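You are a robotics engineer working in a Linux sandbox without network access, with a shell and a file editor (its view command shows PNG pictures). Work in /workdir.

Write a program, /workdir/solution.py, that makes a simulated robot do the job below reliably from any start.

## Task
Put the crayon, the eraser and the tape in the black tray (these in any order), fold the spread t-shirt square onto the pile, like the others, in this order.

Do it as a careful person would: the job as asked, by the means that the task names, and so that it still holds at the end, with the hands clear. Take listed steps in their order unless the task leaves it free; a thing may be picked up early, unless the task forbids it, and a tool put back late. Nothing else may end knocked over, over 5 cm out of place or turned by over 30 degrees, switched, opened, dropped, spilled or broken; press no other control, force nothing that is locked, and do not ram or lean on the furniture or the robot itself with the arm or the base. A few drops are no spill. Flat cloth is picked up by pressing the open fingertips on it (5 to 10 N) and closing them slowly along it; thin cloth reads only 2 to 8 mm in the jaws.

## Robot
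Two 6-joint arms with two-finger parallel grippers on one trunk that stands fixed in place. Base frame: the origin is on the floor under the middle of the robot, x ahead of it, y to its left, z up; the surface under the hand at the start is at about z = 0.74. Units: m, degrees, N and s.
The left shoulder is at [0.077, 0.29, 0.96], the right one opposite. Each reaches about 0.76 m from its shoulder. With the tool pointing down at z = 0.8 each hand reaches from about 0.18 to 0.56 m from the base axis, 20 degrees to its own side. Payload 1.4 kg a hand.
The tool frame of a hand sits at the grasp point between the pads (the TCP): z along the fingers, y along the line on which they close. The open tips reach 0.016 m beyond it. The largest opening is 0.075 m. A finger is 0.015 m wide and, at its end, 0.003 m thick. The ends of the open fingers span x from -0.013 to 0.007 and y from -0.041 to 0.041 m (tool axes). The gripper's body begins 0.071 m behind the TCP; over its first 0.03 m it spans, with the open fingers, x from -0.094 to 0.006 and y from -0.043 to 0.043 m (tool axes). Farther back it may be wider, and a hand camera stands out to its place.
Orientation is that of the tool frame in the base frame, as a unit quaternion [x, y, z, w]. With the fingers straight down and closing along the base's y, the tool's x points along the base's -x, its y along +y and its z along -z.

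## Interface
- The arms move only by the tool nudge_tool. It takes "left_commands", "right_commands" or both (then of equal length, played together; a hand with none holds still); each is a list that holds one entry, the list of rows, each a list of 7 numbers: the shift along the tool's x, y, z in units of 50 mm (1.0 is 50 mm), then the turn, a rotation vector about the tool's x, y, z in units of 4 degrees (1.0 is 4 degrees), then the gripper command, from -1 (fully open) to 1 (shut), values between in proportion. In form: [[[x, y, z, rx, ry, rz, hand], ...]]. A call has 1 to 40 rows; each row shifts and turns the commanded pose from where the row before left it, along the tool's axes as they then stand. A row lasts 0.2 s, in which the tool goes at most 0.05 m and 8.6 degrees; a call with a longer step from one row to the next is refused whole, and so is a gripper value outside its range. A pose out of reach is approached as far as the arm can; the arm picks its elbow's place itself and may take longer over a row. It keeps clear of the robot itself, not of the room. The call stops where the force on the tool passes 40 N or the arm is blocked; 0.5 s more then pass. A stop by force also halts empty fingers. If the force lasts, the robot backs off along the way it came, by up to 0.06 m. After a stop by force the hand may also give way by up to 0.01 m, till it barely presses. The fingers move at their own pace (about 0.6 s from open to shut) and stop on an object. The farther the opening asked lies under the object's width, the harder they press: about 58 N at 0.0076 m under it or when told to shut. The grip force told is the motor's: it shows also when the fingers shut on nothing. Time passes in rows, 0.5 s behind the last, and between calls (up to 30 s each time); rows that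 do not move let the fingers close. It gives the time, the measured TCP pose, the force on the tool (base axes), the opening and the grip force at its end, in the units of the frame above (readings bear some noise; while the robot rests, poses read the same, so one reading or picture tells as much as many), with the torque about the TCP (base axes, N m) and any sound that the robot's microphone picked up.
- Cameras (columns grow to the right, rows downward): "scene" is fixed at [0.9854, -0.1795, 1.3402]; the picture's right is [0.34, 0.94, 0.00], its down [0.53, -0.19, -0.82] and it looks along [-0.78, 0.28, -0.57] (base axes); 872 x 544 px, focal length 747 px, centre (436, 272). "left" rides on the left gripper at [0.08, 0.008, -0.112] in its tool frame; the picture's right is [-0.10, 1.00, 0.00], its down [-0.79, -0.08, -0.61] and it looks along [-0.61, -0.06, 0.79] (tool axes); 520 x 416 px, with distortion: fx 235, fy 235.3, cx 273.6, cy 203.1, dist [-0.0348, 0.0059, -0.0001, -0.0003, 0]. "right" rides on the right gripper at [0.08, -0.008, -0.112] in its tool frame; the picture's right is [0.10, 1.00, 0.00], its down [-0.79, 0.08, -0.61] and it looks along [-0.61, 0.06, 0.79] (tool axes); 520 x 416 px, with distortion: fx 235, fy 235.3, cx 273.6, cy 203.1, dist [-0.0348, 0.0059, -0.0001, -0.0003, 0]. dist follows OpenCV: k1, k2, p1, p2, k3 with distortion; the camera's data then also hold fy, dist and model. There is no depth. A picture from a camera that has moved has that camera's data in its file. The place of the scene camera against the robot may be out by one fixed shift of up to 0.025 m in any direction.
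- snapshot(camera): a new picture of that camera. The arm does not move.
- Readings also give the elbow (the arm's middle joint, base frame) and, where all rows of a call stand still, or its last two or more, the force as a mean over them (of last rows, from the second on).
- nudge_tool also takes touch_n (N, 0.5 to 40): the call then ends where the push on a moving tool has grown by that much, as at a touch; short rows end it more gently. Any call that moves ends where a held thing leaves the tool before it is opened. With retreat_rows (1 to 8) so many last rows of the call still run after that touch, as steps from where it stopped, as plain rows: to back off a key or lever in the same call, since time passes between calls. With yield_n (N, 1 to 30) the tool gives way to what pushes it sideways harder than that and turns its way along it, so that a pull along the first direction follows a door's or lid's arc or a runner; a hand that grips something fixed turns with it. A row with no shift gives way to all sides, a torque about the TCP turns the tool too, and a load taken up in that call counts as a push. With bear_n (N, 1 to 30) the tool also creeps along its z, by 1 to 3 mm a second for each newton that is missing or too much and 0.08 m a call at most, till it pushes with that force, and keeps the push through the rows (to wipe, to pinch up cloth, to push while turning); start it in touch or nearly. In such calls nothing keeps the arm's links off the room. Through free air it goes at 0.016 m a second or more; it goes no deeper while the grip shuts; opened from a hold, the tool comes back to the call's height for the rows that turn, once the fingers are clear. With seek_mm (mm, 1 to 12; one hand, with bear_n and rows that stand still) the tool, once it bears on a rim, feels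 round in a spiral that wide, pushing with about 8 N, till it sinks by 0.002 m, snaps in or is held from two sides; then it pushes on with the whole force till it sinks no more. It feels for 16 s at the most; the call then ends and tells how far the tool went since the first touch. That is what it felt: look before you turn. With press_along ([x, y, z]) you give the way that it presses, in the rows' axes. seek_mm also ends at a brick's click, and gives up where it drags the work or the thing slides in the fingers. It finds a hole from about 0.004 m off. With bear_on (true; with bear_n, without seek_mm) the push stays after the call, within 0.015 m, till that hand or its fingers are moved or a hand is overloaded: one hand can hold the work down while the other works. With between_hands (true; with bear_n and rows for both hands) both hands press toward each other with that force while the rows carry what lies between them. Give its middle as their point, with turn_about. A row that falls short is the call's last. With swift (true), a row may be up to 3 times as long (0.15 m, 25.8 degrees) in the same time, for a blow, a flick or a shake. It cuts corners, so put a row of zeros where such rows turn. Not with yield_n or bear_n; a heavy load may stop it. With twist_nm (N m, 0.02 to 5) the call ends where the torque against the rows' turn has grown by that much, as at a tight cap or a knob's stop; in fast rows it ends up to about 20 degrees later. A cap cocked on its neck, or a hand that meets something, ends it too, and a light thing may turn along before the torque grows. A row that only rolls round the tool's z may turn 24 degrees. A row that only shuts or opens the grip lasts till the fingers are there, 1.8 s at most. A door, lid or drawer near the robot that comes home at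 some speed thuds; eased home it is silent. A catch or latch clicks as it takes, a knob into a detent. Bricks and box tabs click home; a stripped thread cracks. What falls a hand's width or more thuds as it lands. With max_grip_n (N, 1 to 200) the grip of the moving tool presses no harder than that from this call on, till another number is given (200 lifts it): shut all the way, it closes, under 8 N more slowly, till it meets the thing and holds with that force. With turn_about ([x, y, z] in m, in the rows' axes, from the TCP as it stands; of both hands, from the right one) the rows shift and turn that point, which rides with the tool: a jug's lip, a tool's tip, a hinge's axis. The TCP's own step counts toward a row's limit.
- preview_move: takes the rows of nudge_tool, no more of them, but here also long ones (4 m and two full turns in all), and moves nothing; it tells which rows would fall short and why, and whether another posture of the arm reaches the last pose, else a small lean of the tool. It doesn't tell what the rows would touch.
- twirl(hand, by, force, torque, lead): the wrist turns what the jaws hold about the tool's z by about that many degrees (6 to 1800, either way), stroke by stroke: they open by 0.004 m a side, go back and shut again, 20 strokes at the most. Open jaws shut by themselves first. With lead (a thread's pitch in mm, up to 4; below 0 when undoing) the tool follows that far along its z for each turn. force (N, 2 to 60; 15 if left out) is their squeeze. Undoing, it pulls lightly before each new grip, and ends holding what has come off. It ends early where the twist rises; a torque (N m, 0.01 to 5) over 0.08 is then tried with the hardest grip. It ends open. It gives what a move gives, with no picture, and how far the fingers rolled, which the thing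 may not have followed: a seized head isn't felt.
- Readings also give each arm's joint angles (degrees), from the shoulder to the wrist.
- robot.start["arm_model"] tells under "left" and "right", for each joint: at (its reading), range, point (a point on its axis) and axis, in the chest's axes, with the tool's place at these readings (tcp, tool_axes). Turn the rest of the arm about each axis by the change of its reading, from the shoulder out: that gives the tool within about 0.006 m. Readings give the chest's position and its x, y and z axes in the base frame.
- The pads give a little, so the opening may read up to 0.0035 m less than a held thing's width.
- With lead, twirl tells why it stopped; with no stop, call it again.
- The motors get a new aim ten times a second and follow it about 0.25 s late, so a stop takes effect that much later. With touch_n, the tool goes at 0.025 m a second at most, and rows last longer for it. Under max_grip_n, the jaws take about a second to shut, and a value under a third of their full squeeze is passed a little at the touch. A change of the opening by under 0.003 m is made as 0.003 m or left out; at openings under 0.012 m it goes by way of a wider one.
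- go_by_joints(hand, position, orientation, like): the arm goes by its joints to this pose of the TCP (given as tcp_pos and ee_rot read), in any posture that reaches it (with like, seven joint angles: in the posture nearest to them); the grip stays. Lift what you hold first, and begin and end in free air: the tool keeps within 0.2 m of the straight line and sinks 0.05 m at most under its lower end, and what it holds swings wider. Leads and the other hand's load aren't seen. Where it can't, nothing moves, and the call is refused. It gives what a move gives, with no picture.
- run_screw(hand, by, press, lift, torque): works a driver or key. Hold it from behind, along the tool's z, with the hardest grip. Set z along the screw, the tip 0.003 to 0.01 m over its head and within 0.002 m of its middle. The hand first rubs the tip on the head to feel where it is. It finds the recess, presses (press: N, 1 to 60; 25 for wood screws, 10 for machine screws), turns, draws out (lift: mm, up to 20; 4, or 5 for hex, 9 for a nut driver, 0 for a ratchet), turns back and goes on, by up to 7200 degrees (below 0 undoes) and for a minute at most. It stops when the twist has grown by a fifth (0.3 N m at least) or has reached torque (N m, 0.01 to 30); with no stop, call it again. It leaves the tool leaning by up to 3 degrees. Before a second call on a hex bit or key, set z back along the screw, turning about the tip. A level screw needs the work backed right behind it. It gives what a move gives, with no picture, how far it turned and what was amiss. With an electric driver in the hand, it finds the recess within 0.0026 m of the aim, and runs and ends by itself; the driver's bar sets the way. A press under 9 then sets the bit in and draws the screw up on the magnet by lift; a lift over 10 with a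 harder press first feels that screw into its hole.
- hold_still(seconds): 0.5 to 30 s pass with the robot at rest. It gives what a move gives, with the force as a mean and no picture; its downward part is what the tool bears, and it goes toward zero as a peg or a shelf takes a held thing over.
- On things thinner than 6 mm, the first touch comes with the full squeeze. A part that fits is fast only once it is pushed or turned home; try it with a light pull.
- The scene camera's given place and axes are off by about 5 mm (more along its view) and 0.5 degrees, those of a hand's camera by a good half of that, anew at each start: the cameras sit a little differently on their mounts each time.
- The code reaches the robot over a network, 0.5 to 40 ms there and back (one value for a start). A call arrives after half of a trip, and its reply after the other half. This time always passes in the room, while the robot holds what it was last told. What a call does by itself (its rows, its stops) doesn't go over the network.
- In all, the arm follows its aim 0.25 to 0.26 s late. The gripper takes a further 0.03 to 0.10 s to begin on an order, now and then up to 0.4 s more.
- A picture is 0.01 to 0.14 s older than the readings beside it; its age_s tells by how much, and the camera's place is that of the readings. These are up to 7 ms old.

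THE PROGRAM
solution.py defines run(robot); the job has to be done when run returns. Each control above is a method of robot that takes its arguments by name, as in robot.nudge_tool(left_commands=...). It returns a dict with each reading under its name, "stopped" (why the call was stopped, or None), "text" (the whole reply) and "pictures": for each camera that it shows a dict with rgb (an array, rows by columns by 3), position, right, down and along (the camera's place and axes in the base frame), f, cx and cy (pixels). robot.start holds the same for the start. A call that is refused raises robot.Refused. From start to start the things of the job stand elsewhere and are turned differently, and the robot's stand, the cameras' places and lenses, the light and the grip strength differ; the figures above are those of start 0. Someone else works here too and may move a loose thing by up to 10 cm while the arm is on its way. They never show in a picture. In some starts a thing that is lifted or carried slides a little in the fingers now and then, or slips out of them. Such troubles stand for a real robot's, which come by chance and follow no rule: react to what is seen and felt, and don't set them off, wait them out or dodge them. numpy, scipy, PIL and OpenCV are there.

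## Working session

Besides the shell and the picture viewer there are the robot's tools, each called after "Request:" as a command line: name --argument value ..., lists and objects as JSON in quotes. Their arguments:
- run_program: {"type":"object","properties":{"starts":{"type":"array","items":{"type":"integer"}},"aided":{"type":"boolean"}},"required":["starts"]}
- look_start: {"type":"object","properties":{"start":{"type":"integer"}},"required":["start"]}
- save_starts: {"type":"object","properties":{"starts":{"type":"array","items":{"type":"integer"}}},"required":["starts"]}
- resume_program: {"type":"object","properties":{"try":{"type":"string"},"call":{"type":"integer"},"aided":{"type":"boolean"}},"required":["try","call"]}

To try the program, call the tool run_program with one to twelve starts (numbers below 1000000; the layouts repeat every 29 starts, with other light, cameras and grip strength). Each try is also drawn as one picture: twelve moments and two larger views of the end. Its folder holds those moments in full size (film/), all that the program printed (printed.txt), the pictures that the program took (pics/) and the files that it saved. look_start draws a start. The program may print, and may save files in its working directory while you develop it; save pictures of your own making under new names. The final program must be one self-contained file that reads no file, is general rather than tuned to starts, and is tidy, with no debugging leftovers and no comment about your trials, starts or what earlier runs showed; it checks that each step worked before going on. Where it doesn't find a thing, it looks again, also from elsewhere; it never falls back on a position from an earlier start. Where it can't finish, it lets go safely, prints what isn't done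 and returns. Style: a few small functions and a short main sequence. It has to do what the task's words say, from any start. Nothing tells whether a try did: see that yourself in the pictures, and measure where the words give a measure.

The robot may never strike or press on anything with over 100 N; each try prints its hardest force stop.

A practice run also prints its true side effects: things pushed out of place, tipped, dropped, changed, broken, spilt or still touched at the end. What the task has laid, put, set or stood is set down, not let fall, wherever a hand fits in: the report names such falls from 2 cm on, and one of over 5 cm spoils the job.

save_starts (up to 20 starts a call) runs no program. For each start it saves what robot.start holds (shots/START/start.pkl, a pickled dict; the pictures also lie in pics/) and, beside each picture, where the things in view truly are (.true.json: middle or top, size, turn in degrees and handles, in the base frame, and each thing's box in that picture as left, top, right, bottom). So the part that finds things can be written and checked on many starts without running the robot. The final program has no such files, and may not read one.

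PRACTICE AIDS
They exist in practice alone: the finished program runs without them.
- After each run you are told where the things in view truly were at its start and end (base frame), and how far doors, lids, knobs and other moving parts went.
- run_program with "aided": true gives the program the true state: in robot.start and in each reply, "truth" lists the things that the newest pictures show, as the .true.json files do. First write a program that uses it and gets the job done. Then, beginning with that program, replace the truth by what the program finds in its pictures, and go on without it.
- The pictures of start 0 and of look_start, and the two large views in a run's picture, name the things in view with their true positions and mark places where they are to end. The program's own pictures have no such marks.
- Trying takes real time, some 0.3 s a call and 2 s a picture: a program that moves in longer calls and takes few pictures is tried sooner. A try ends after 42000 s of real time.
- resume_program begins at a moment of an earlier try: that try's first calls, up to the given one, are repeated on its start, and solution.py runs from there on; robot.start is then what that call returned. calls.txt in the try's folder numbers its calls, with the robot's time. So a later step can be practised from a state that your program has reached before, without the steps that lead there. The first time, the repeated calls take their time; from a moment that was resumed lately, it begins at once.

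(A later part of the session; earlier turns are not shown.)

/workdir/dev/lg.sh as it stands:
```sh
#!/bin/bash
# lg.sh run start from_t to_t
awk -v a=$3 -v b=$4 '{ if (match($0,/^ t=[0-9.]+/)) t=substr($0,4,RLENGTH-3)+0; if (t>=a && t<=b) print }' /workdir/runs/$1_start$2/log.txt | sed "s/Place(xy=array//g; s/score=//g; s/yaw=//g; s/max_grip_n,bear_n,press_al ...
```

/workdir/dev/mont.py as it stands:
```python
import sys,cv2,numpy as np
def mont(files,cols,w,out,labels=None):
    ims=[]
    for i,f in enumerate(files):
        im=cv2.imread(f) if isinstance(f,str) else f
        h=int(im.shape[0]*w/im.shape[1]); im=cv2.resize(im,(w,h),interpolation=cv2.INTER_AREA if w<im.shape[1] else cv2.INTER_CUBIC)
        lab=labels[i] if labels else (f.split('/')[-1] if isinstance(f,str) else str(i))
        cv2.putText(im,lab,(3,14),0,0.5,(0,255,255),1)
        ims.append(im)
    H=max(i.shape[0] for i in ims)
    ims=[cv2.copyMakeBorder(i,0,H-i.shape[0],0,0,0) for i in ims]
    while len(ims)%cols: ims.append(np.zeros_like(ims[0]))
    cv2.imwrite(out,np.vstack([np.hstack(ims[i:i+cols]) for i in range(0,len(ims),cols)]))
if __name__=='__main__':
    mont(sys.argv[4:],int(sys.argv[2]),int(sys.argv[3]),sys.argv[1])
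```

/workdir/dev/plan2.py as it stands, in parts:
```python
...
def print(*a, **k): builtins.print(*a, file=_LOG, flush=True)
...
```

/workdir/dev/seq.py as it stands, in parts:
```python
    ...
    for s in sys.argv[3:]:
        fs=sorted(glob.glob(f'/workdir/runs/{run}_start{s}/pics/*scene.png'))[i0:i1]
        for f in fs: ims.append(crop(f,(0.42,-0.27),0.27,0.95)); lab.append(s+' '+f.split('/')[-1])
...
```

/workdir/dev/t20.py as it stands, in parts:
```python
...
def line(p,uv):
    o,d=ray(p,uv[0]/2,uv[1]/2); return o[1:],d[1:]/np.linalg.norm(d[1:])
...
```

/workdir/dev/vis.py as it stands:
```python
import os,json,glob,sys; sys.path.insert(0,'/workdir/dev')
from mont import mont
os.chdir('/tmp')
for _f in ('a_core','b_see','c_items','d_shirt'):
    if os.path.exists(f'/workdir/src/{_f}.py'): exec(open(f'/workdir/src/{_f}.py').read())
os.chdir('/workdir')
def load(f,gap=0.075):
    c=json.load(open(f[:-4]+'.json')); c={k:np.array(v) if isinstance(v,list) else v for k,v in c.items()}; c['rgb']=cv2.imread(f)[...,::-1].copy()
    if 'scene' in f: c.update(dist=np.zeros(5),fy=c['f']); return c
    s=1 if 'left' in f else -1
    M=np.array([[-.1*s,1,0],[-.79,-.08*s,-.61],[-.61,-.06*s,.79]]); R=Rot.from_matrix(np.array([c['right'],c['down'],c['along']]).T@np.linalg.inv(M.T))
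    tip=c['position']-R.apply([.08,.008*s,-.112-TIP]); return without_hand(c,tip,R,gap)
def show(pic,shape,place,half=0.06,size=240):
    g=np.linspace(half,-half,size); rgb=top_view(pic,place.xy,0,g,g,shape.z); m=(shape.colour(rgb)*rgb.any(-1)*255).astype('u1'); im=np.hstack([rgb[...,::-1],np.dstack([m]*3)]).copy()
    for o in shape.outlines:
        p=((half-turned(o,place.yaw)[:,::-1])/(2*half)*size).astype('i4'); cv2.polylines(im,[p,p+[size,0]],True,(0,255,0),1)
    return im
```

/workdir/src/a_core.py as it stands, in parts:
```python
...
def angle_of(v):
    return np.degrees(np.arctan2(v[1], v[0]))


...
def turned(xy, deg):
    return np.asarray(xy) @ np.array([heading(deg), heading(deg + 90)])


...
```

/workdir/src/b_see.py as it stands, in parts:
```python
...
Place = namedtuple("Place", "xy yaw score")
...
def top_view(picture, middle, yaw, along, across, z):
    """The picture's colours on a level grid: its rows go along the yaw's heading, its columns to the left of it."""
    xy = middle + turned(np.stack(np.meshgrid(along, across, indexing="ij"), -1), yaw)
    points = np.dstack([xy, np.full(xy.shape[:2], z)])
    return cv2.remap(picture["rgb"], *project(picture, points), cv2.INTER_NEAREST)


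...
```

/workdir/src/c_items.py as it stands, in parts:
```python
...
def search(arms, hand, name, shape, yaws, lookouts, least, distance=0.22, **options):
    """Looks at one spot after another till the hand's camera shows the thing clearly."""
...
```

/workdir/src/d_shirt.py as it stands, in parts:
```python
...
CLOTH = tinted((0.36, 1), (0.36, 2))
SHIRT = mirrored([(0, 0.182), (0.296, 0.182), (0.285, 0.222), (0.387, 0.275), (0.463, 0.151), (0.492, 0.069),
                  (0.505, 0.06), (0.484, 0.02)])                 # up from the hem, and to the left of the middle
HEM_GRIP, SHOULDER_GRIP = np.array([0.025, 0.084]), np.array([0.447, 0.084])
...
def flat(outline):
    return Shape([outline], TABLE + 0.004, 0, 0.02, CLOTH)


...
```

```bash
cd /workdir; cat dev/end.py; for s in 3 7 9 14 19 20 26 28; do echo == $s; grep -E "home in hem|search shoulder|^edge" runs/017_start$s/log.txt | sed -E 's/Place\(xy=array//g; s/score=//g; s/yaw=//g; s/([0-9]\.[0-9]{3})[0-9]+/\1/g' | tail -4; grep "TRUTH strip shirt" runs/017_start$s/log.txt | cut -c22-400; done
```

```text
# end.py RUN : top views of the last right-hand picture of each start, with the true pile box
exec(open('/workdir/dev/vis.py').read())
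import re,ast
ims=[];lab=[]
for d in sorted(glob.glob(f'runs/{sys.argv[1]}_start*'),key=lambda d:int(d.split('start')[1])):
    L=open(d+'/log.txt').read(); m=re.findall(r"TRUTH laid shirt (.*)",L); p=re.findall(r"TRUTH (?:laid|pushed) pile (\[.*\]) (.*)",L)
    if not m or not p: continue
    t=ast.literal_eval(m[-1]); c=np.array(ast.literal_eval(p[-1][0]))[:2]; yaw=float(p[-1][1])+90
    rel=lambda q:(turned(np.array(q)[...,:2]-c,-yaw)*1000).round().astype(int)
    C=rel(t['corners']); C=C[np.argsort(C[:,0])]; C=np.vstack([C[:2][np.argsort(-C[:2,1])],C[2:][np.argsort(-C[2:,1])]])
    print(d.split('start')[1],'nearL,nearR,farL,farR',C.tolist(),'neck',rel(t['neck']).tolist(),'own',rel(t['own_corners']).tolist(),'top',t['top_z'])
    f=sorted(glob.glob(d+'/pics/*right.png'))[-1]; pic=load(f); q=fit(pic,PILE._replace(z=.797),pic['position'][:2]+[.12,0],.1,[0],None,.3)
    g=np.linspace(.17,-.17,340); im=top_view(pic,q.xy,0,g,g,.797)[...,::-1].copy()
    cv2.polylines(im,[((.17-box(.244,.215)[:,::-1])*1000).astype('i4')],True,(0,255,0),1); ims.append(im); lab.append(d.split('start')[1])
mont(ims,min(6,len(ims)),320,'dev/m1.png',lab)
== 3
home in hem ([0.262, 0.002]), 0.0, 0.938) ([0.268, 0.006]), -1.0, 0.959)
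search shoulder [0.636 0.016] ([0.662, 0.042]), -5.0, 0.868)
edge left [0.463 0.069] ([0.459, 0.049]), -6.150, 0.860)
edge right [ 0.442 -0.129] ([ 0.416, -0.123]), -6.150, 0.957)
{'corners': [[0.683, -0.121, 0.742], [0.695, 0.022, 0.741], [0.228, 0.098, 0.746], [0.194, -0.108, 0.75]], 'neck': [0.681, -0.06, 0.742], 'top_z': 0.771, 'own_corners': [[0.213, 0.025, 0.742], [0.195, -0.067, 0.741], [0.561, -0.015, 0.741], [0.58, -0.092, 0.75]]}
== 7
home in hem ([ 0.242, -0.15 ]), -4.0, 0.968) ([ 0.222, -0.146]), -4.0, 0.958)
search shoulder [ 0.636  -0.171] ([ 0.644 , -0.125]), -2.0, 0.881)
edge left [0.435 0.059] ([0.421, 0.041]), -3.275, 0.743)
edge right [ 0.424 -0.140] ([ 0.426, -0.110]), -3.275, 0.979)
{'corners': [[0.669, -0.12, 0.742], [0.673, 0.02, 0.751], [0.212, 0.085, 0.747], [0.182, -0.123, 0.742]], 'neck': [0.664, -0.063, 0.742], 'top_z': 0.774, 'own_corners': [[0.198, -0.002, 0.742], [0.182, -0.089, 0.742], [0.534, 0.003, 0.741], [0.569, -0.074, 0.751]]}
== 9
home in hem ([ 0.334, -0.15 ]), 3.0, 0.938) ([ 0.318, -0.152]), 3.0, 0.956)
search shoulder [ 0.636 -0.097] ([ 0.640, -0.105]), 7.0, 0.908)
edge left [0.513 0.056] ([0.485, 0.052]), -2.456, 0.965)
edge right [ 0.505  -0.143] ([ 0.465 , -0.147]), -2.456, 0.979)
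{'corners': [[0.709, -0.151, 0.748], [0.774, 0.031, 0.747], [0.292, 0.083, 0.751], [0.271, -0.125, 0.746]], 'neck': [0.753, -0.025, 0.742], 'top_z': 0.766, 'own_corners': [[0.28, 0.001, 0.742], [0.276, -0.082, 0.742], [0.651, -0.022, 0.741], [0.646, -0.11, 0.745]]}
== 14
home in hem ([ 0.27 , -0.042]), 0.0, 0.920) ([ 0.272, -0.042]), -1.0, 0.963)
search shoulder [ 0.636 -0.030] ([ 0.630, -0.014]), 1.0, 0.887)
edge left [0.467 0.069] ([0.427, 0.065]), -6.150, 0.943)
edge right [ 0.446 -0.129] ([ 0.444, -0.135]), -6.150, 0.973)
{'corners': [[0.675, -0.118, 0.745], [0.699, 0.04, 0.75], [0.227, 0.099, 0.745], [0.198, -0.111, 0.749]], 'neck': [0.688, -0.034, 0.742], 'top_z': 0.769, 'own_corners': [[0.214, 0.009, 0.742], [0.203, -0.068, 0.742], [0.581, 0.001, 0.741], [0.584, -0.09, 0.748]]}
== 19
home in hem ([ 0.264, -0.018]), 0.0, 0.964) ([ 0.274, -0.024]), -1.0, 0.972)
search shoulder [ 0.636 -0.012] ([ 0.628, -0.006]), -7.0, 0.881)
edge left [0.469 0.069] ([0.499, 0.057]), -6.150, 0.963)
edge right [ 0.448 -0.129] ([ 0.488, -0.149]), -6.150, 0.957)
{'corners': [[0.701, -0.122, 0.743], [0.699, 0.032, 0.752], [0.236, 0.082, 0.756], [0.208, -0.119, 0.749]], 'neck': [0.692, -0.062, 0.742], 'top_z': 0.768, 'own_corners': [[0.226, 0.02, 0.742], [0.21, -0.066, 0.742], [0.566, -0.017, 0.741], [0.588, -0.115, 0.746]]}
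== 20
home in hem ([ 0.218, -0.044]), 3.0, 0.933) ([ 0.218, -0.044]), 2.0, 0.967)
search shoulder [ 0.636 -0.026] ([ 0.622, -0.042]), 0.0, 0.915)
edge left [0.435 0.069] ([0.427, 0.057]), -6.150, 0.967)
edge right [ 0.414 -0.129] ([ 0.380, -0.141]), -6.150, 0.970)
{'corners': [[0.642, -0.125, 0.747], [0.671, 0.033, 0.745], [0.198, 0.097, 0.747], [0.169, -0.111, 0.748]], 'neck': [0.658, -0.041, 0.742], 'top_z': 0.769, 'own_corners': [[0.182, 0.024, 0.742], [0.174, -0.068, 0.742], [0.554, -0.015, 0.741], [0.545, -0.095, 0.753]]}
== 26
home in hem ([ 0.22 , -0.006]), 0.0, 0.964) ([ 0.212, -0.004]), 0.0, 0.969)
search shoulder [ 0.637  -0.003] ([0.637 , 0.018]), -4.0, 0.886)
edge left [0.435 0.069] ([0.437, 0.043]), -6.150, 0.864)
edge right [ 0.414 -0.129] ([ 0.374, -0.129]), -6.150, 0.947)
{'corners': [[0.65, -0.136, 0.761], [0.67, 0.022, 0.748], [0.202, 0.089, 0.746], [0.175, -0.098, 0.742]], 'neck': [0.661, -0.062, 0.742], 'top_z': 0.769, 'own_corners': [[0.188, 0.012, 0.742], [0.183, -0.053, 0.742], [0.549, -0.039, 0.741], [0.566, -0.113, 0.752]]}
== 28
home in hem ([ 0.266, -0.142]), 0.0, 0.942) ([ 0.266, -0.142]), 1.0, 0.968)
search shoulder [ 0.636 -0.117] ([ 0.614, -0.127]), 1.0, 0.825)
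edge left [0.461 0.061] ([0.471, 0.065]), -3.822, 0.933)
edge right [ 0.448 -0.138] ([ 0.418, -0.140]), -3.822, 0.942)
{'corners': [[0.223, -0.135, 0.75], [0.657, -0.154, 0.751], [0.717, 0.049, 0.744], [0.227, 0.076, 0.746]], 'neck': [0.701, -0.009, 0.742], 'top_z': 0.766, 'own_corners': [[0.223, -0.013, 0.741], [0.227, -0.094, 0.742], [0.605, -0.055, 0.741], [0.599, -0.11, 0.745]]}
```

```bash
cd /workdir; cat > dev/t25.py <<'E'
import sys; sys.path.insert(0,'/workdir/dev')
from vis import *
import re,ast
ims=[];lab=[]
for d in sorted(glob.glob(f'runs/{sys.argv[1]}_start*'),key=lambda d:int(d.split('start')[1])):
    L=open(d+'/log.txt').read(); m=re.search(r"TRUTH pulled shirt (.*)",L); s=re.search(r"TRUTH strip shirt (.*)",L)
    if not m or not s: continue
    t=ast.literal_eval(m[1]); oc=np.array(t['own_corners'])[:,:2]; yaw=angle_of(oc[3]-oc[2])-90
    true=np.array(t['neck'][:2])+turned((.447-.484,.084),yaw)
    e=re.findall(r"search shoulder .*array\(\[(.*?)\]\), yaw=(.*?),",L)[-1]; est=np.array([float(x) for x in e[0].split(',')])
    after=L[L.rindex('search shoulder'):]; tips=re.findall(r" r n=\d+ tip=\[(.*?)\] err=\[(.*?)\].*op=([\d.]+)",after)
    tip=np.array([float(x) for x in tips[1][0].split()]); end=np.array([float(x) for x in tips[4][0].split()])
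    n=np.array(ast.literal_eval(s[1])['neck'][:2])
    print(d.split('start')[1],'yaw %.0f est %s'%(yaw,e[1]),'true',true.round(3),'est-true',((est-true)*1000).round(),'tip-true',((tip[:2]-true)*1000).round(),'op',tips[1][2],'| neck-endtip',((n-end[:2])*1000).round())
    f=[f for f in sorted(glob.glob(d+'/pics/*right.png'))][1]; p=load(f); sh=flat(SHIRT-SHOULDER_GRIP)
    ims.append(cv2.resize(cv2.imread(f),(300,240))); lab.append(d.split('start')[1]); ims.append(show(p,sh,Place(est,float(e[1]),0),0.2,300)[:240,:300]); lab.append('')
mont(ims,4,300,'dev/m1.png',lab)
E
python3 dev/t25.py 017
```

```text
3 yaw -0 est -5.0 true [0.638 0.034] est-true [25.  8.] tip-true [ 5. 12.] op 0.0023 | neck-endtip [ 20. -88.]
7 yaw -2 est -2.0 true [ 0.632 -0.134] est-true [12.  8.] tip-true [-0.  6.] op 0.0032 | neck-endtip [ 24. -90.]
9 yaw 1 est 7.0 true [ 0.641 -0.099] est-true [-1. -7.] tip-true [-6. -6.] op 0.0031 | neck-endtip [ 42. -54.]
14 yaw -0 est 1.0 true [ 0.628 -0.013] est-true [ 2. -2.] tip-true [14. -2.] op 0.0033 | neck-endtip [ 25. -66.]
19 yaw 1 est -7.0 true [ 0.636 -0.012] est-true [-7.  6.] tip-true [ 6. 11.] op 0.0027 | neck-endtip [ 26. -91.]
20 yaw -0 est 0.0 true [ 0.633 -0.034] est-true [-10.  -9.] tip-true [ 6. -8.] op 0.003 | neck-endtip [ 26. -69.]
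26 yaw -0 est -4.0 true [0.636 0.015] est-true [1. 3.] tip-true [8. 7.] op 0.0028 | neck-endtip [ 25. -90.]
28 yaw -0 est 1.0 true [ 0.637 -0.117] est-true [-23. -11.] tip-true [ -0. -11.] op 0.0032 | neck-endtip [ 37. -41.]
```

View /workdir/dev/m1.png

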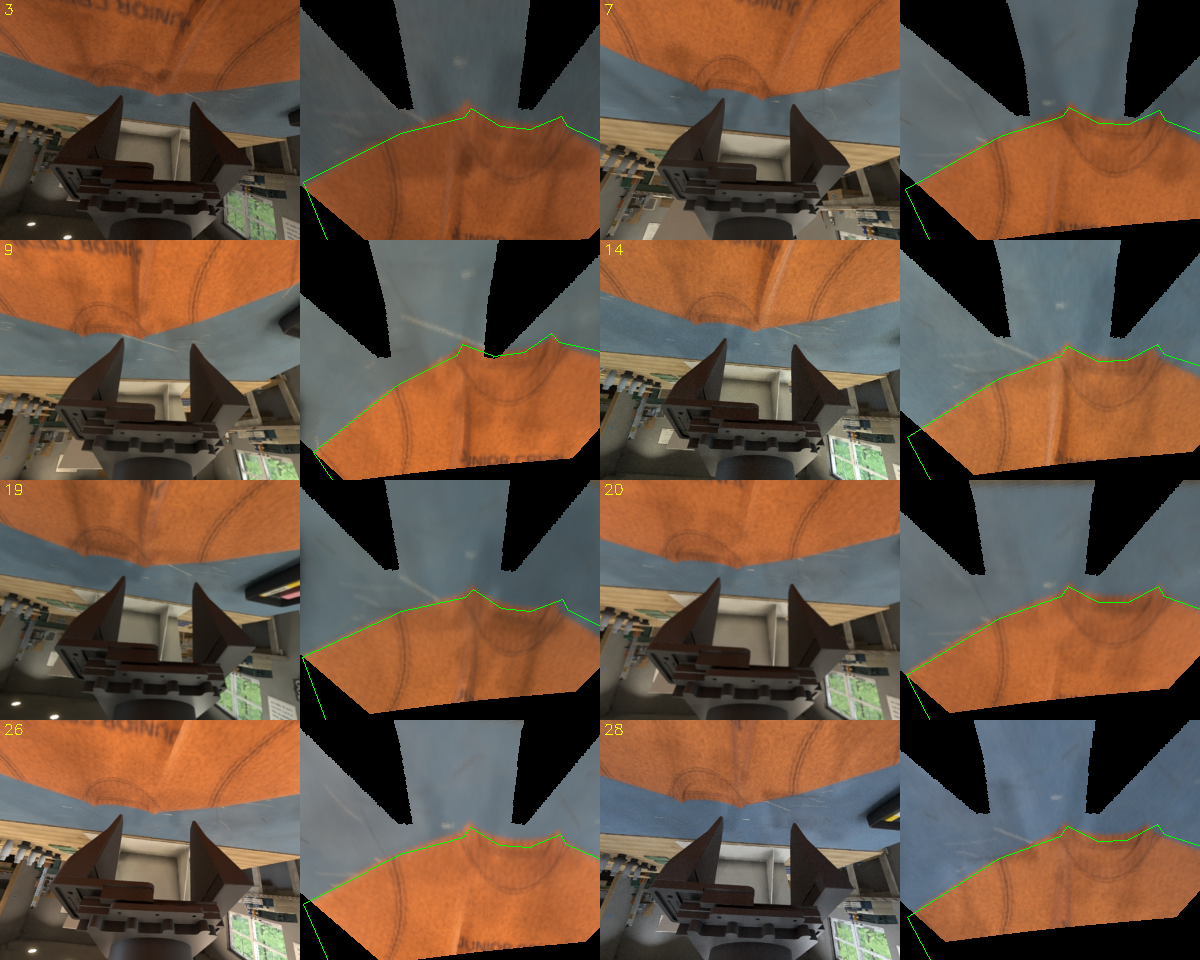

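```bash
cd /workdir; cat > dev/strip.py <<'E'
import sys; sys.path.insert(0,'/workdir/dev')
from vis import *
import re,ast
ims=[];lab=[]
for d in sorted(glob.glob(f'runs/{sys.argv[1]}_start*'),key=lambda d:int(d.split('start')[1])):
    L=open(d+'/log.txt').read(); s=re.search(r"TRUTH strip shirt (.*)",L)
    if not s: continue
    t=ast.literal_eval(s[1]); n=np.array(t['neck'][:2]); C=np.array(t['corners'])[:,:2]; C=C[np.argsort(C[:,0])]
    mid=C[:2].mean(0); yaw=angle_of(n-mid)
    fs=sorted(glob.glob(d+'/pics/*scene.png')); tags=[x for x in re.findall(r"TRUTH (\w+) shirt",L) if x!='end']
    p=load(fs[1+tags.index('strip')])
    a=np.arange(.54,-.04,-.0015); b=np.arange(.16,-.16,-.0015); rgb=top_view(p,mid,yaw,a,b,.75); im=rgb[...,::-1].copy(); m=CLOTH(rgb)
    px=lambda q:(int((.16-turned(q-mid,-yaw)[1])/.0015),int((.54-turned(q-mid,-yaw)[0])/.0015))
    for q in (n,*C): cv2.circle(im,px(q),3,(255,255,255),-1)
    for v in (-.1075,0,.1075): cv2.line(im,(int((.16-v)/.0015),0),(int((.16-v)/.0015),999),(0,255,0),1)
    out=[]
    for u in (.04,.14,.245,.34,.42):
        r=m[np.abs(a-u).argmin()]; k=len(b)//2; l=k; 
        while l>0 and r[l-1:l+1].any(): l-=1
        while k<len(b)-1 and r[k:k+2].any(): k+=1
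        out.append('%d/%d=%d'%(b[l]*1000,b[k]*1000,(b[l]-b[k])*1000-3))
    print(d.split('start')[1],*out); ims.append(im); lab.append(d.split('start')[1])
mont(ims,min(6,len(ims)),214,'dev/m1.png',lab)
E
python3 dev/strip.py 017
```

```text
3 107/-101=205 102/-102=202 95/-96=189 89/-92=178 87/-89=174
7 99/-99=196 90/-84=172 86/-81=165 77/-78=153 75/-87=160
9 107/-101=205 96/-113=207 89/-122=208 80/-122=199 83/-123=204
14 89/-122=208 81/-126=205 75/-129=202 66/-128=192 65/-126=189
19 101/-104=202 99/-99=196 98/-104=199 96/-98=192 96/-30=124
20 86/-129=213 74/-132=204 66/-134=198 62/-132=192 59/-108=165
26 84/-114=196 80/-119=196 78/-120=196 72/-125=195 66/-125=189
28 114/-96=208 107/-105=210 99/-120=217 47/-134=178 87/-137=222
```

View /workdir/dev/m1.png

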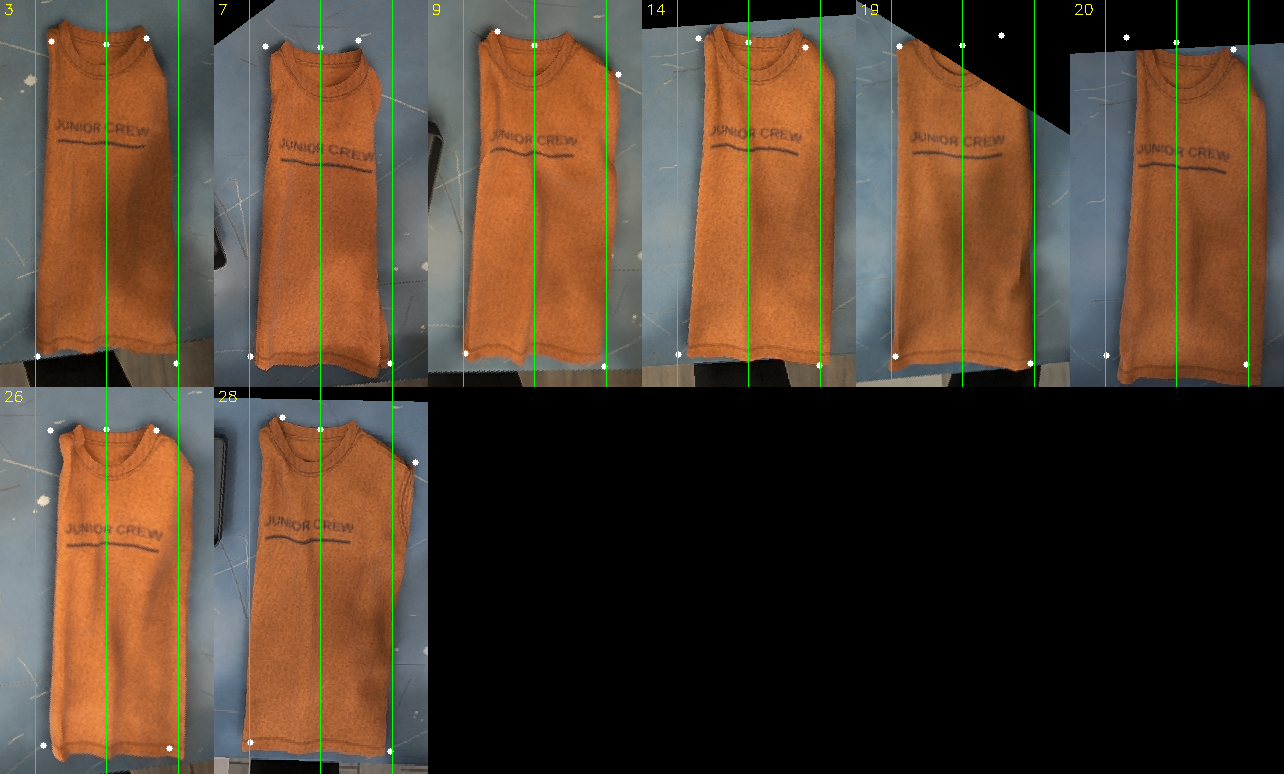

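```bash
cd /workdir; for s in 3 7 19 9 28; do echo == $s; awk '/search shoulder/{f=1} f&&/^ t=|NOTE/{print} /search pile/{exit}' runs/017_start$s/log.txt | sed -E 's/ w=.*//; s/ +/ /g' | cut -c1-130 | head -10; done
```

```text
== 3
 t=156.8 r n=7 tip=[0.642 0.0436 0.7612] err=[13.4 3. 18.2] F=[1.7, 2.5, 9.5] op=0.0331 gf=0.0
 t=159.1 r n=5 tip=[0.6431 0.0462 0.7613] err=[1.1 2.6 0.1] F=[3.0, 4.9, 7.7] op=0.0023 gf=58.1
 t=161.8 l n=11 tip=[0.248 0.0333 1.1213] err=[ 9.3 -1.9 -3.7] F=[-0.4, -0.5, -3.2] op=0.0039 gf=35.6
 t=161.8 r n=11 tip=[ 0.6404 -0.0086 1.0992] err=[-15.9 1.1 -25.8] F=[-2.5, -0.3, -1.9] op=0.0025 gf=36.0
 t=164.2 l n=9 tip=[ 0.219 -0.0995 0.9452] err=[-5.3 -0.5 5.2] F=[0.1, 0.8, 1.5] op=0.0039 gf=35.1
 t=164.2 r n=9 tip=[ 0.6424 -0.148 0.9471] err=[ 0.6 -4. 7.1] F=[-2.9, 0.7, -0.5] op=0.0025 gf=35.7
 t=167.3 l n=12 tip=[0.242 0.0745 0.7597] err=[-1. -0.5 0.7] F=[1.0, -0.9, 0.5] op=0.0039 gf=35.5
 t=167.3 r n=12 tip=[0.6614 0.028 0.769 ] err=[ 0.9 -2. -2.6] F=[-7.3, -4.3, 2.0] op=0.0025 gf=35.7
 t=168.2 l n=1 tip=[0.2406 0.0754 0.7597] err=[-2.4 0.4 0.7] F=[-0.1, -0.2, 1.9] op=0.0278 gf=0.1
 t=168.2 r n=1 tip=[0.6639 0.0298 0.7715] err=[ 3.3 -0.2 -0.1] F=[-5.7, -4.1, 0.8] op=0.0276 gf=0.1
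== 7
 t=115.5 r n=8 tip=[ 0.6307 -0.1293 0.7517] err=[ 2. -3. 8.7] F=[2.0, 0.9, 14.5] op=0.0329 gf=0.0
 t=118.6 r n=5 tip=[ 0.6318 -0.1275 0.7529] err=[1.2 1.8 1.2] F=[3.7, 2.1, 9.3] op=0.0032 gf=34.6
 t=121.6 l n=12 tip=[0.222 0.0125 1.1198] err=[ 9.3 -1.6 -5.2] F=[3.2, -1.6, -2.0] op=0.0039 gf=34.4
 t=121.6 r n=12 tip=[ 0.622 -0.0073 1.1082] err=[-10. 2.7 -16.8] F=[3.7, 4.9, 3.4] op=0.0032 gf=33.9
 t=124.0 l n=9 tip=[ 0.1989 -0.1201 0.9481] err=[-6.1 0.6 8.1] F=[1.7, 1.0, 1.6] op=0.0039 gf=34.4
 t=124.0 r n=9 tip=[ 0.6234 -0.1468 0.948 ] err=[-1. -2.1 8. ] F=[-4.4, -0.7, 0.6] op=0.0032 gf=33.6
 t=127.1 l n=12 tip=[0.2186 0.0505 0.7573] err=[ 3.6 -3.5 -1.7] F=[2.1, -0.4, 1.5] op=0.0039 gf=33.8
 t=127.1 r n=12 tip=[0.6405 0.0272 0.7634] err=[ 6.2 -2.8 4.4] F=[-6.4, -3.1, 5.4] op=0.0032 gf=33.8
 t=128.0 l n=1 tip=[0.2133 0.054 0.7576] err=[-5.4 3.5 0.3] F=[-1.7, 1.1, 1.6] op=0.0278 gf=0.0
 t=128.0 r n=1 tip=[0.6417 0.0296 0.7606] err=[ 1.1 2.3 -2.8] F=[-14.0, -10.2, 1.5] op=0.0282 gf=0.0
== 19
 t=118.4 r n=7 tip=[ 0.6391 -0.0034 0.7503] err=[10.1 2.8 7.3] F=[-4.9, -1.9, 7.8] op=0.0327 gf=0.1
 t=121.4 r n=5 tip=[ 0.6423 -0.0017 0.7498] err=[ 3.2 1.6 -0.4] F=[2.0, 2.7, 8.2] op=0.0027 gf=37.2
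 t=124.2 l n=11 tip=[0.246 0.0335 1.1236] err=[ 1.3 -1.7 -1.4] F=[-2.3, 0.6, -3.8] op=0.0033 gf=36.1
 t=124.2 r n=11 tip=[ 0.6546 -0.0107 1.104 ] err=[ -7.7 -1. -21. ] F=[-4.9, -3.4, -2.7] op=0.0024 gf=35.9
 t=126.8 l n=10 tip=[ 0.2311 -0.0999 0.9401] err=[ 0.8 -0.9 0.1] F=[-1.4, 1.0, 1.6] op=0.003 gf=35.7
 t=126.8 r n=10 tip=[ 0.6462 -0.1472 0.9487] err=[-1.6 -3.2 8.7] F=[-8.8, -2.7, -2.0] op=0.0024 gf=36.7
 t=130.0 l n=12 tip=[0.2496 0.0726 0.7593] err=[ 0.6 -2.4 0.3] F=[0.7, -0.6, 1.9] op=0.003 gf=35.6
 t=130.0 r n=12 tip=[0.6656 0.0291 0.769 ] err=[-1. -0.9 -7.7] F=[7.5, 5.2, -2.4] op=0.0024 gf=37.0
 t=131.3 l n=1 tip=[0.2479 0.0736 0.7585] err=[-1.1 -1.4 -0.5] F=[-2.3, 1.1, 1.4] op=0.0282 gf=0.0
 t=131.3 r n=1 tip=[0.6659 0.0289 0.7697] err=[ 0.3 -0.2 0.6] F=[5.9, 3.2, -1.5] op=0.0276 gf=0.0
== 9
 t=116.4 r n=7 tip=[ 0.632 -0.1045 0.7483] err=[3.2 1.5 5.3] F=[-7.3, -1.7, 7.2] op=0.0331 gf=0.2
 t=118.7 r n=5 tip=[ 0.6348 -0.1048 0.7484] err=[ 2.8 -0.3 0.1] F=[-6.7, -3.2, 7.5] op=0.0031 gf=50.7
 t=121.7 l n=12 tip=[0.2992 0.0066 1.1238] err=[ 7.9 -1.4 -1.2] F=[-1.2, 1.3, -3.5] op=0.0035 gf=50.0
 t=121.7 r n=12 tip=[ 0.7095 -0.0077 1.113 ] err=[ -1.4 2.3 -12. ] F=[1.8, 1.9, 1.9] op=0.0031 gf=50.1
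 t=124.3 l n=10 tip=[ 0.2826 -0.1261 0.9429] err=[-2.9 0.7 2.9] F=[1.0, 0.7, 2.0] op=0.0034 gf=49.4
 t=124.3 r n=10 tip=[ 0.7014 -0.1454 0.9412] err=[-3.7 -0.5 1.2] F=[-9.8, -2.4, -1.6] op=0.0031 gf=50.2
 t=127.3 l n=12 tip=[0.293 0.0458 0.7632] err=[-0. -2.2 4.2] F=[1.9, -0.6, 1.0] op=0.0034 gf=50.2
 t=127.3 r n=12 tip=[0.7114 0.0285 0.7675] err=[-1.3 -1.5 8.5] F=[-5.2, -4.8, 12.0] op=0.0031 gf=50.7
 t=129.0 l n=1 tip=[0.2855 0.0498 0.763 ] err=[-7.5 1.8 4. ] F=[0.1, 0.5, 1.1] op=0.0283 gf=0.0
 t=129.0 r n=1 tip=[0.7113 0.0307 0.771 ] err=[-0. 2.2 3.5] F=[0.7, 0.4, 1.3] op=0.0281 gf=0.0
== 28
 t=120.2 r n=7 tip=[ 0.6287 -0.1297 0.7402] err=[-0.3 -1.7 -2.8] F=[-7.0, -3.0, 2.2] op=0.0329 gf=0.1
 t=122.5 r n=5 tip=[ 0.6373 -0.1279 0.7412] err=[ 8.3 0. -1.8] F=[-8.9, -3.3, 7.0] op=0.0032 gf=46.7
 t=125.5 l n=12 tip=[0.243 0.0182 1.1238] err=[ 4.6 0.1 -1.2] F=[-2.1, 0.2, -2.8] op=0.0034 gf=49.2
 t=125.5 r n=12 tip=[ 0.6476 -0.0078 1.1109] err=[ -9.8 2.1 -14.1] F=[-7.1, -5.7, -4.0] op=0.0031 gf=46.4
 t=128.1 l n=10 tip=[ 0.2329 -0.1175 0.9408] err=[ 3.6 -0.9 0.8] F=[0.0, 0.4, 1.3] op=0.0034 gf=48.3
 t=128.1 r n=10 tip=[ 0.6479 -0.1473 0.9444] err=[-0.5 -2.7 4.4] F=[-1.8, -0.6, -0.4] op=0.0032 gf=46.4
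 t=131.3 l n=12 tip=[0.2451 0.0549 0.7597] err=[ 4.1 -3.1 0.7] F=[0.3, 0.1, 1.4] op=0.0034 gf=48.8
 t=131.3 r n=12 tip=[0.6636 0.0317 0.7672] err=[3.5 1.7 0.8] F=[2.2, 0.5, -0.7] op=0.0031 gf=46.4
 t=132.3 l n=1 tip=[0.2431 0.0558 0.7597] err=[-2. 0.9 0. ] F=[-1.4, 0.7, -0.2] op=0.0284 gf=0.0
 t=132.3 r n=1 tip=[0.6657 0.0318 0.7682] err=[5.6 1.8 1.8] F=[-2.4, -1.1, 1.1] op=0.0281 gf=0.0
```

```bash
cd /workdir; grep -hE "^(HEM_GRIP|ZIGZAG|WAIST|SPAN|INSET|DRAPE)|^          \(-0.0" runs/016_start24/solution.py runs/017_start3/solution.py; python3 dev/strip.py 016; python3 - <<'E'
import re,glob,ast,numpy as np
for run in ('016','017'):
  for d in sorted(glob.glob(f'runs/{run}_start*'),key=lambda d:int(d.split('start')[1])):
    L=open(d+'/log.txt').read(); s=re.search(r"TRUTH strip shirt (.*)",L)
    if not s: continue
    z=[(h,float(t.split()[2])) for h,t in re.findall(r" ([lr]) n=5 tip=\[(.*?)\].*bear_n",L[L.index('search t-shirt'):])]
    t=ast.literal_eval(s[1]); C=np.array(t['corners'])[:,:2]; C=C[np.argsort(C[:,0])][:2]; C=C[np.argsort(-C[:,1])]; oc=np.array(t['own_corners'])[:,:2]
    print(d[5:],' '.join('%s%.0f'%(h,(v-.747)*1000) for h,v in z),'| hem w %.0f flaps %.0f %.0f'%(1000*np.linalg.norm(C[0]-C[1]),1000*np.linalg.norm(C[0]-oc[0]),1000*np.linalg.norm(C[1]-oc[1])))
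E
```

```text
HEM_GRIP, SHOULDER_GRIP = np.array([0.025, 0.1]), np.array([0.445, 0.1])
SPAN = 0.42                                   # between these two grips
WAIST = 0.245                                 # from the hem to the cross fold
ZIGZAG = [(-0.05, 0.395, -50), (-0.06, 0.37, -50), (-0.14, 0.305, -50), (-0.205, 0.23, -60), (-0.18, 0.195, -50),
DRAPE = [(0.225, 0.275), (0.205, 0.225), (0.11, 0.13), (0.035, 0.05), (0, 0.02)]
INSET, WAIST_GAP = 0.028, 0.06
HEM_GRIP, SHOULDER_GRIP = np.array([0.025, 0.084]), np.array([0.447, 0.084])
SPAN = 0.42                                   # between these two grips
WAIST = 0.245                                 # from the hem to the cross fold
ZIGZAG = [(-0.04, 0.385, -50), (-0.05, 0.355, -50), (-0.12, 0.28, -50), (-0.175, 0.2, -60), (-0.153, 0.168, -50),
          (-0.095, 0.105, -45), (-0.055, 0.052, -30), (-0.033, 0.03, -30), (0, 0.019, -30)]
DRAPE = [(0.225, 0.275), (0.205, 0.225), (0.11, 0.13), (0.035, 0.05), (0, 0.02)]
INSET, WAIST_GAP = 0.028, 0.06
017_start3 l2 r14 l5 r3 | hem w 209 flaps 75 41
017_start7 l5 r6 l5 r9 | hem w 210 flaps 88 34
017_start9 l2 r1 l6 r-3 | hem w 209 flaps 83 43
017_start14 l0 r3 l2 r-0 | hem w 212 flaps 91 43
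017_start19 l1 r3 l-0 r0 | hem w 203 flaps 63 53
017_start20 l-0 r0 l3 r-4 | hem w 210 flaps 75 43
017_start26 l1 r7 l7 r3 | hem w 189 flaps 78 46
017_start28 l2 r-6 l3 r-3 | hem w 211 flaps 89 41Traceback (most recent call last):
  File "/workdir/dev/strip.py", line 23, in <module>
    mont(ims,min(6,len(ims)),214,'dev/m1.png',lab)
    ~~~~^^^^^^^^^^^^^^^^^^^^^^^^^^^^^^^^^^^^^^^^^^
  File "/workdir/dev/mont.py", line 10, in mont
    H=max(i.shape[0] for i in ims)
ValueError: max() iterable argument is empty
```

```bash
cd /workdir; python3 dev/end.py 017; python3 dev/mont.py dev/m1.png 4 400 $(for s in 3 9 14 19 20 26 28; do ls runs/017_start$s/pics/*right.png | tail -1; done)
```

```text
3 nearL,nearR,farL,farR [[-113, 92], [-106, -87], [92, 126], [94, -111]] neck [114, 7] own [[100, 76], [94, -111], [40, 3], [78, -17]] top 0.833
9 nearL,nearR,farL,farR [[-133, 98], [-144, -103], [85, 131], [71, -107]] neck [99, 25] own [[94, 93], [54, -59], [34, -42], [56, -18]] top 0.812
14 nearL,nearR,farL,farR [[-126, 95], [-120, -107], [97, 101], [72, -115]] neck [103, 17] own [[98, 16], [65, -94], [25, -15], [47, -44]] top 0.837
19 nearL,nearR,farL,farR [[-102, 109], [-118, -90], [108, 113], [84, -120]] neck [123, -12] own [[96, 38], [84, -120], [38, -11], [68, -21]] top 0.821
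20 nearL,nearR,farL,farR [[-102, 100], [-109, -98], [113, 114], [105, -79]] neck [113, 22] own [[127, 77], [57, -107], [48, -21], [50, -41]] top 0.826
26 nearL,nearR,farL,farR [[-95, 101], [-116, -93], [118, 109], [104, -87]] neck [120, -1] own [[131, 57], [62, -79], [41, -41], [68, -56]] top 0.823
28 nearL,nearR,farL,farR [[-140, 109], [-134, -110], [97, 124], [77, -118]] neck [105, 50] own [[73, 30], [52, -79], [58, -99], [37, 11]] top 0.813
```

View /workdir/dev/m1.png

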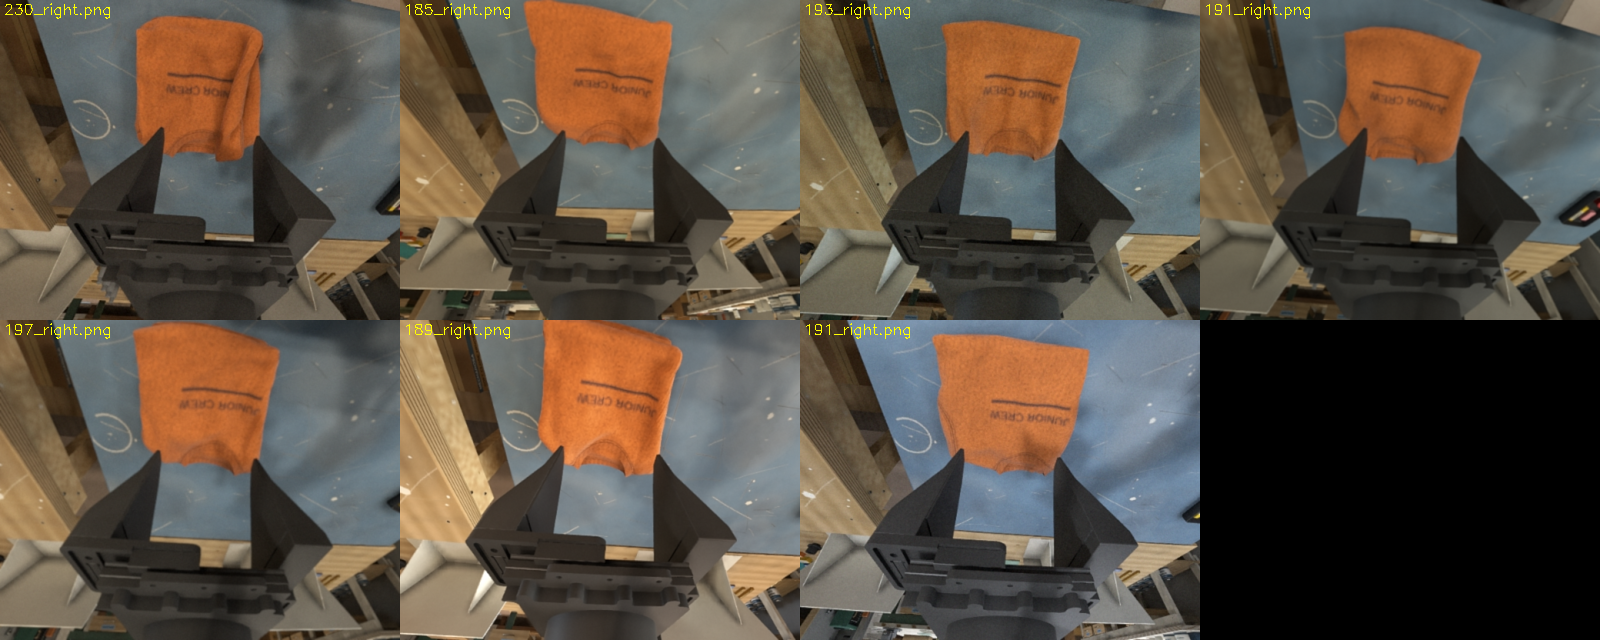

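```bash
cd /workdir; python3 dev/mont.py dev/m1.png 4 480 $(ls runs/017_start3/pics/*scene.png | tail -5 | head -4) $(ls runs/017_start19/pics/*scene.png | tail -5 | head -4)  $(ls runs/017_start28/pics/*scene.png | tail -5 | head -4); dev/lg.sh 017 3 186 215 150 | grep -v -E "NOTE stops|TRUTH"
```

```text
 t=189.5 l n=15 tip=[0.4562 0.0403 0.8 ] err=[-4.6 -1.6 0. ] F=[-0.1, 1.0, 2.3] op=0.075 gf=0.1 
 t=189.5 r n=15 tip=[ 0.4464 -0.1022 0.8019] err=[1.2 0. 1.9] F=[-0.4, -0.1, 0.9] op=0.075 gf=0.0 
edge left [0.4637 0.0693] ([0.4597, 0.0493]), -6.1506, 0.8602)
edge right [ 0.4422 -0.1295] ([ 0.4162, -0.1235]), -6.1506, 0.9575)
 t=193.1 l n=5 tip=[0.4544 0.0169 0.7509] err=[-4.1 -4.3 7.9] F=[-2.8, 4.3, 15.1] op=0.0598 gf=0.1 
 t=196.2 l n=5 tip=[0.4589 0.0132 0.7522] err=[ 4.5 -3.7 1.3] F=[-1.2, 0.8, 7.7] op=0.0057 gf=36.4 B
 t=197.7 r n=5 tip=[ 0.446 -0.0944 0.752 ] err=[0.4 4.1 9. ] F=[-3.1, -2.3, 11.6] op=0.0603 gf=0.1 
 t=201.4 r n=5 tip=[ 0.4508 -0.092 0.7501] err=[ 4.8 2.4 -1.9] F=[1.2, -1.5, 8.6] op=0.0055 gf=33.8 B
 t=204.2 l n=10 tip=[0.4545 0.0263 1.0483] err=[-4.3 2. -7.7] F=[-1.8, -1.3, -2.4] op=0.0055 gf=34.6 
 t=204.2 r n=10 tip=[ 0.4401 -0.1043 1.0488] err=[-5.2 -2.8 -7.2] F=[3.8, 3.1, 2.4] op=0.0053 gf=32.9 
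 t=206.8 l n=10 tip=[ 0.4907 -0.2534 1.0577] err=[-3. 1. 1.7] F=[-4.7, 7.5, -3.2] op=0.0053 gf=34.2 
 t=206.8 r n=10 tip=[ 0.4967 -0.3848 1.0525] err=[-1.4 -3.9 -3.5] F=[-3.1, 2.5, -2.4] op=0.0053 gf=31.5 
 t=210.6 l n=16 tip=[ 0.2719 -0.26 0.814 ] err=[ 3. 2.3 13. ] F=[0.0, 1.9, 5.1] op=0.0053 gf=34.4 
 t=210.6 r n=16 tip=[ 0.2758 -0.3871 0.8066] err=[2.6 1.7 5.6] F=[0.9, 0.8, 1.6] op=0.0051 gf=30.2 
```

View /workdir/dev/m1.png

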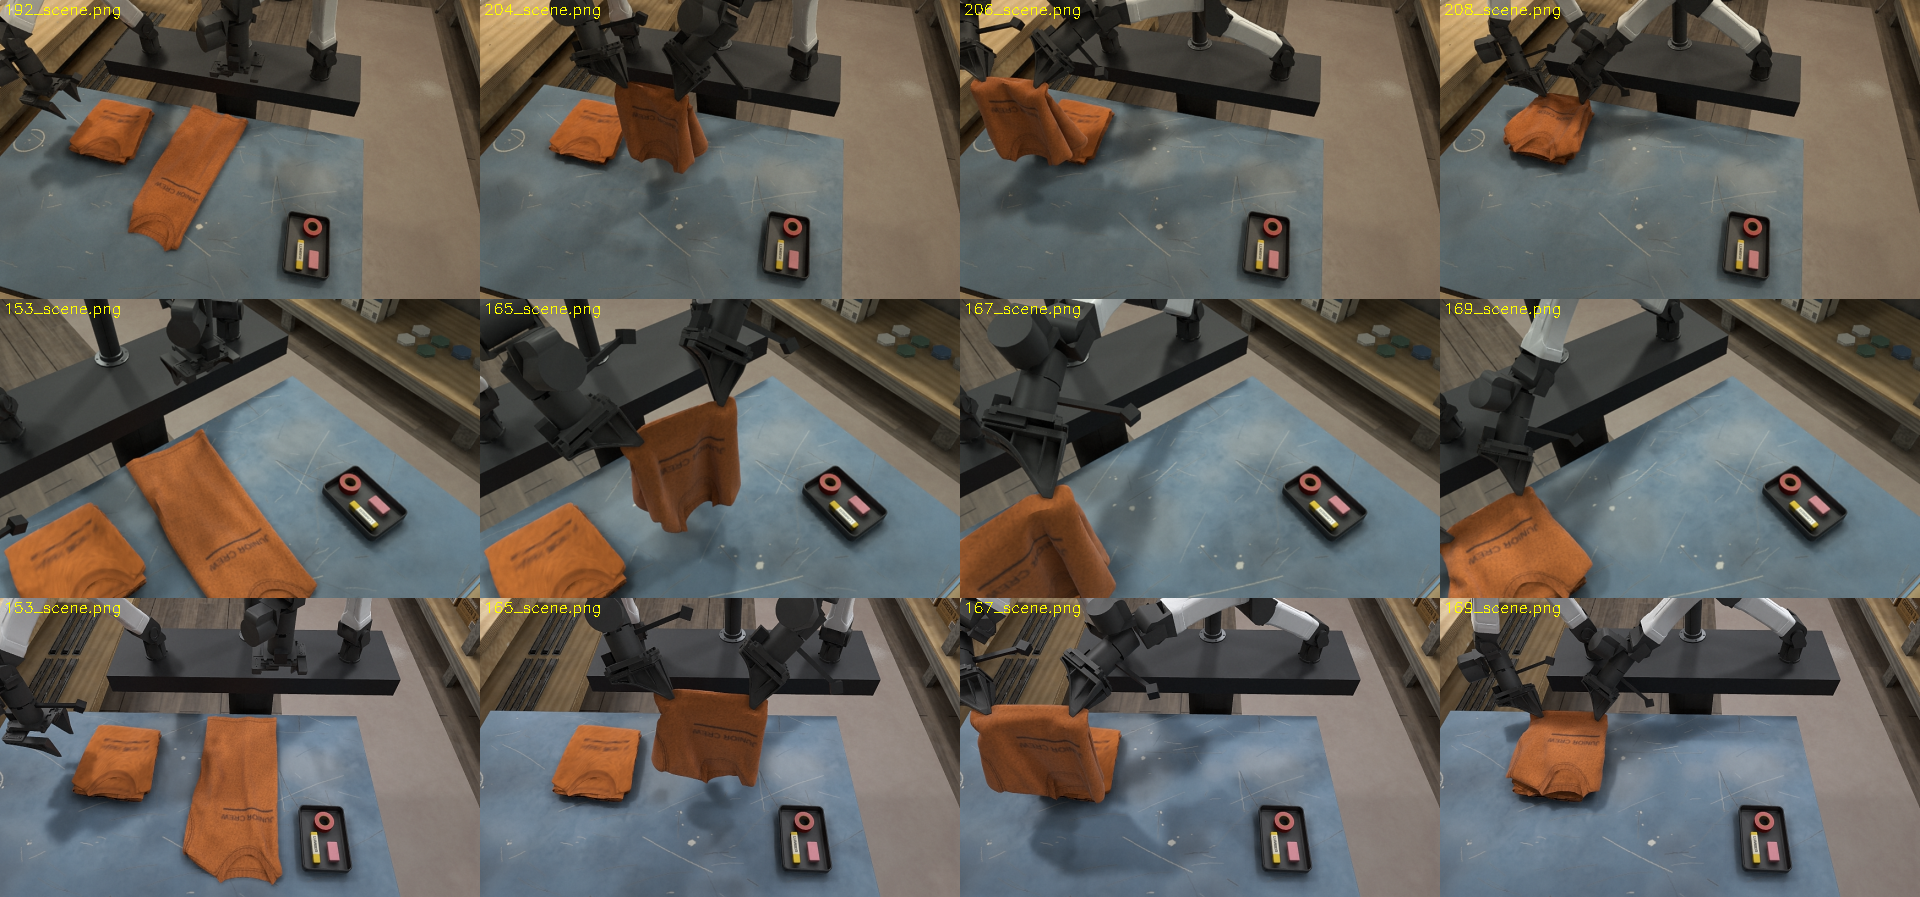

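```bash
cd /workdir; cat dev/t10.py; cat dev/mock.py | head -70
```

```text
import sys; sys.path.insert(0,'/workdir/dev')
from mock import *
CLS={14:(.244,-.12),24:(.194,-.07),9:(.294,-.22),12:(.244,-.27)}
for n,(hx,cy) in CLS.items():
    g={}; exec(open('/workdir/solution.py').read(),g); m=Mock(n); P=g['Place']
    def search(arms,hand,name,shape,yaws,lookouts,least,**k):
        arms.move({hand:g['facing'](hand,g['at'](lookouts[0],.74),.22)}); arms.look(hand)
        return P(np.array([hx+.025,cy+.1]) if name!='pile' else np.array([hx+.138,cy-.316]),0,1)
    g['search']=search; g['fit']=lambda pic,sh,near,*a,**k:P(near,np.median(a[1]),1); g['without_hand']=lambda *a:None
    m.st['left_opening']=.075
    pin=g['pinch']; g['pinch']=lambda a,h,xy,t,gap,th:pin(a,h,xy,t,gap,.001)
    g['run'](m); print(n,m.calls)
import pickle, json, sys, glob, numpy as np
from scipy.spatial.transform import Rotation as Rot
class Mock:
    class Refused(Exception): pass
    def __init__(s, n):
        s.start = pickle.load(open(f'/workdir/shots/{n}/start.pkl', 'rb')); s.st = {k: v for k, v in s.start.items()}
        T = {}
        for f in glob.glob(f'/workdir/shots/{n}/pics/*.true.json'):
            for t in json.load(open(f))['things']: T[t['name']] = t
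        s.start['truth'] = list(T.values()); s.T = T; s.calls = 0; s.t = 0
    def nudge_tool(s, left_commands=None, right_commands=None, **kw):
        s.calls += 1
        for h, c in (('left', left_commands), ('right', right_commands)):
            if c is None: continue
            assert 1 <= len(c[0]) <= 40
            p, R = np.array(s.st[h + '_tcp_pos']), Rot.from_quat(s.st[h + '_ee_rot'])
            for r in c[0]:
                assert np.linalg.norm(r[:3]) <= 1.0001 and np.linalg.norm(r[3:6]) * 4 <= 8.6 and -1 <= r[6] <= 1, r
                p = p + R.apply(np.array(r[:3]) * 0.05); R = R * Rot.from_rotvec(np.array(r[3:6]) * 4, degrees=True)
            s.st[h + '_tcp_pos'] = list(p); s.st[h + '_ee_rot'] = list(R.as_quat()); s.st[h + '_opening'] = max(0.003, (1 - r[6]) * 0.0375); n = len(c[0])
        s.t += n * 0.2 + 0.5; s.st.update(t=s.t, stopped=None, text='')
        return dict(s.st)
    def hold_still(s, seconds):
        s.t += seconds; s.st.update(t=s.t); return dict(s.st)
    def snapshot(s, camera):
        t = dict(s.T['orange t-shirt'])
        if s.calls > 11 or "R" in sys.argv: t.update(corners=[[0.651, -0.261, 0.751], [0.671, -0.064, 0.748], [0.222, 0.023, 0.748], [0.182, -0.2, 0.745]])
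        return dict(s.st, truth=[t], pictures=s.start['pictures'])
if __name__ == '__main__':
    for n in [int(a) for a in sys.argv[1:] if a != "R"]:
        g = {}; exec(open('/workdir/solution.py').read(), g); m = Mock(n); g['run'](m); print(n, 'calls', m.calls, 't', round(m.t), open('log.txt').read().count('NO POSE'))
```

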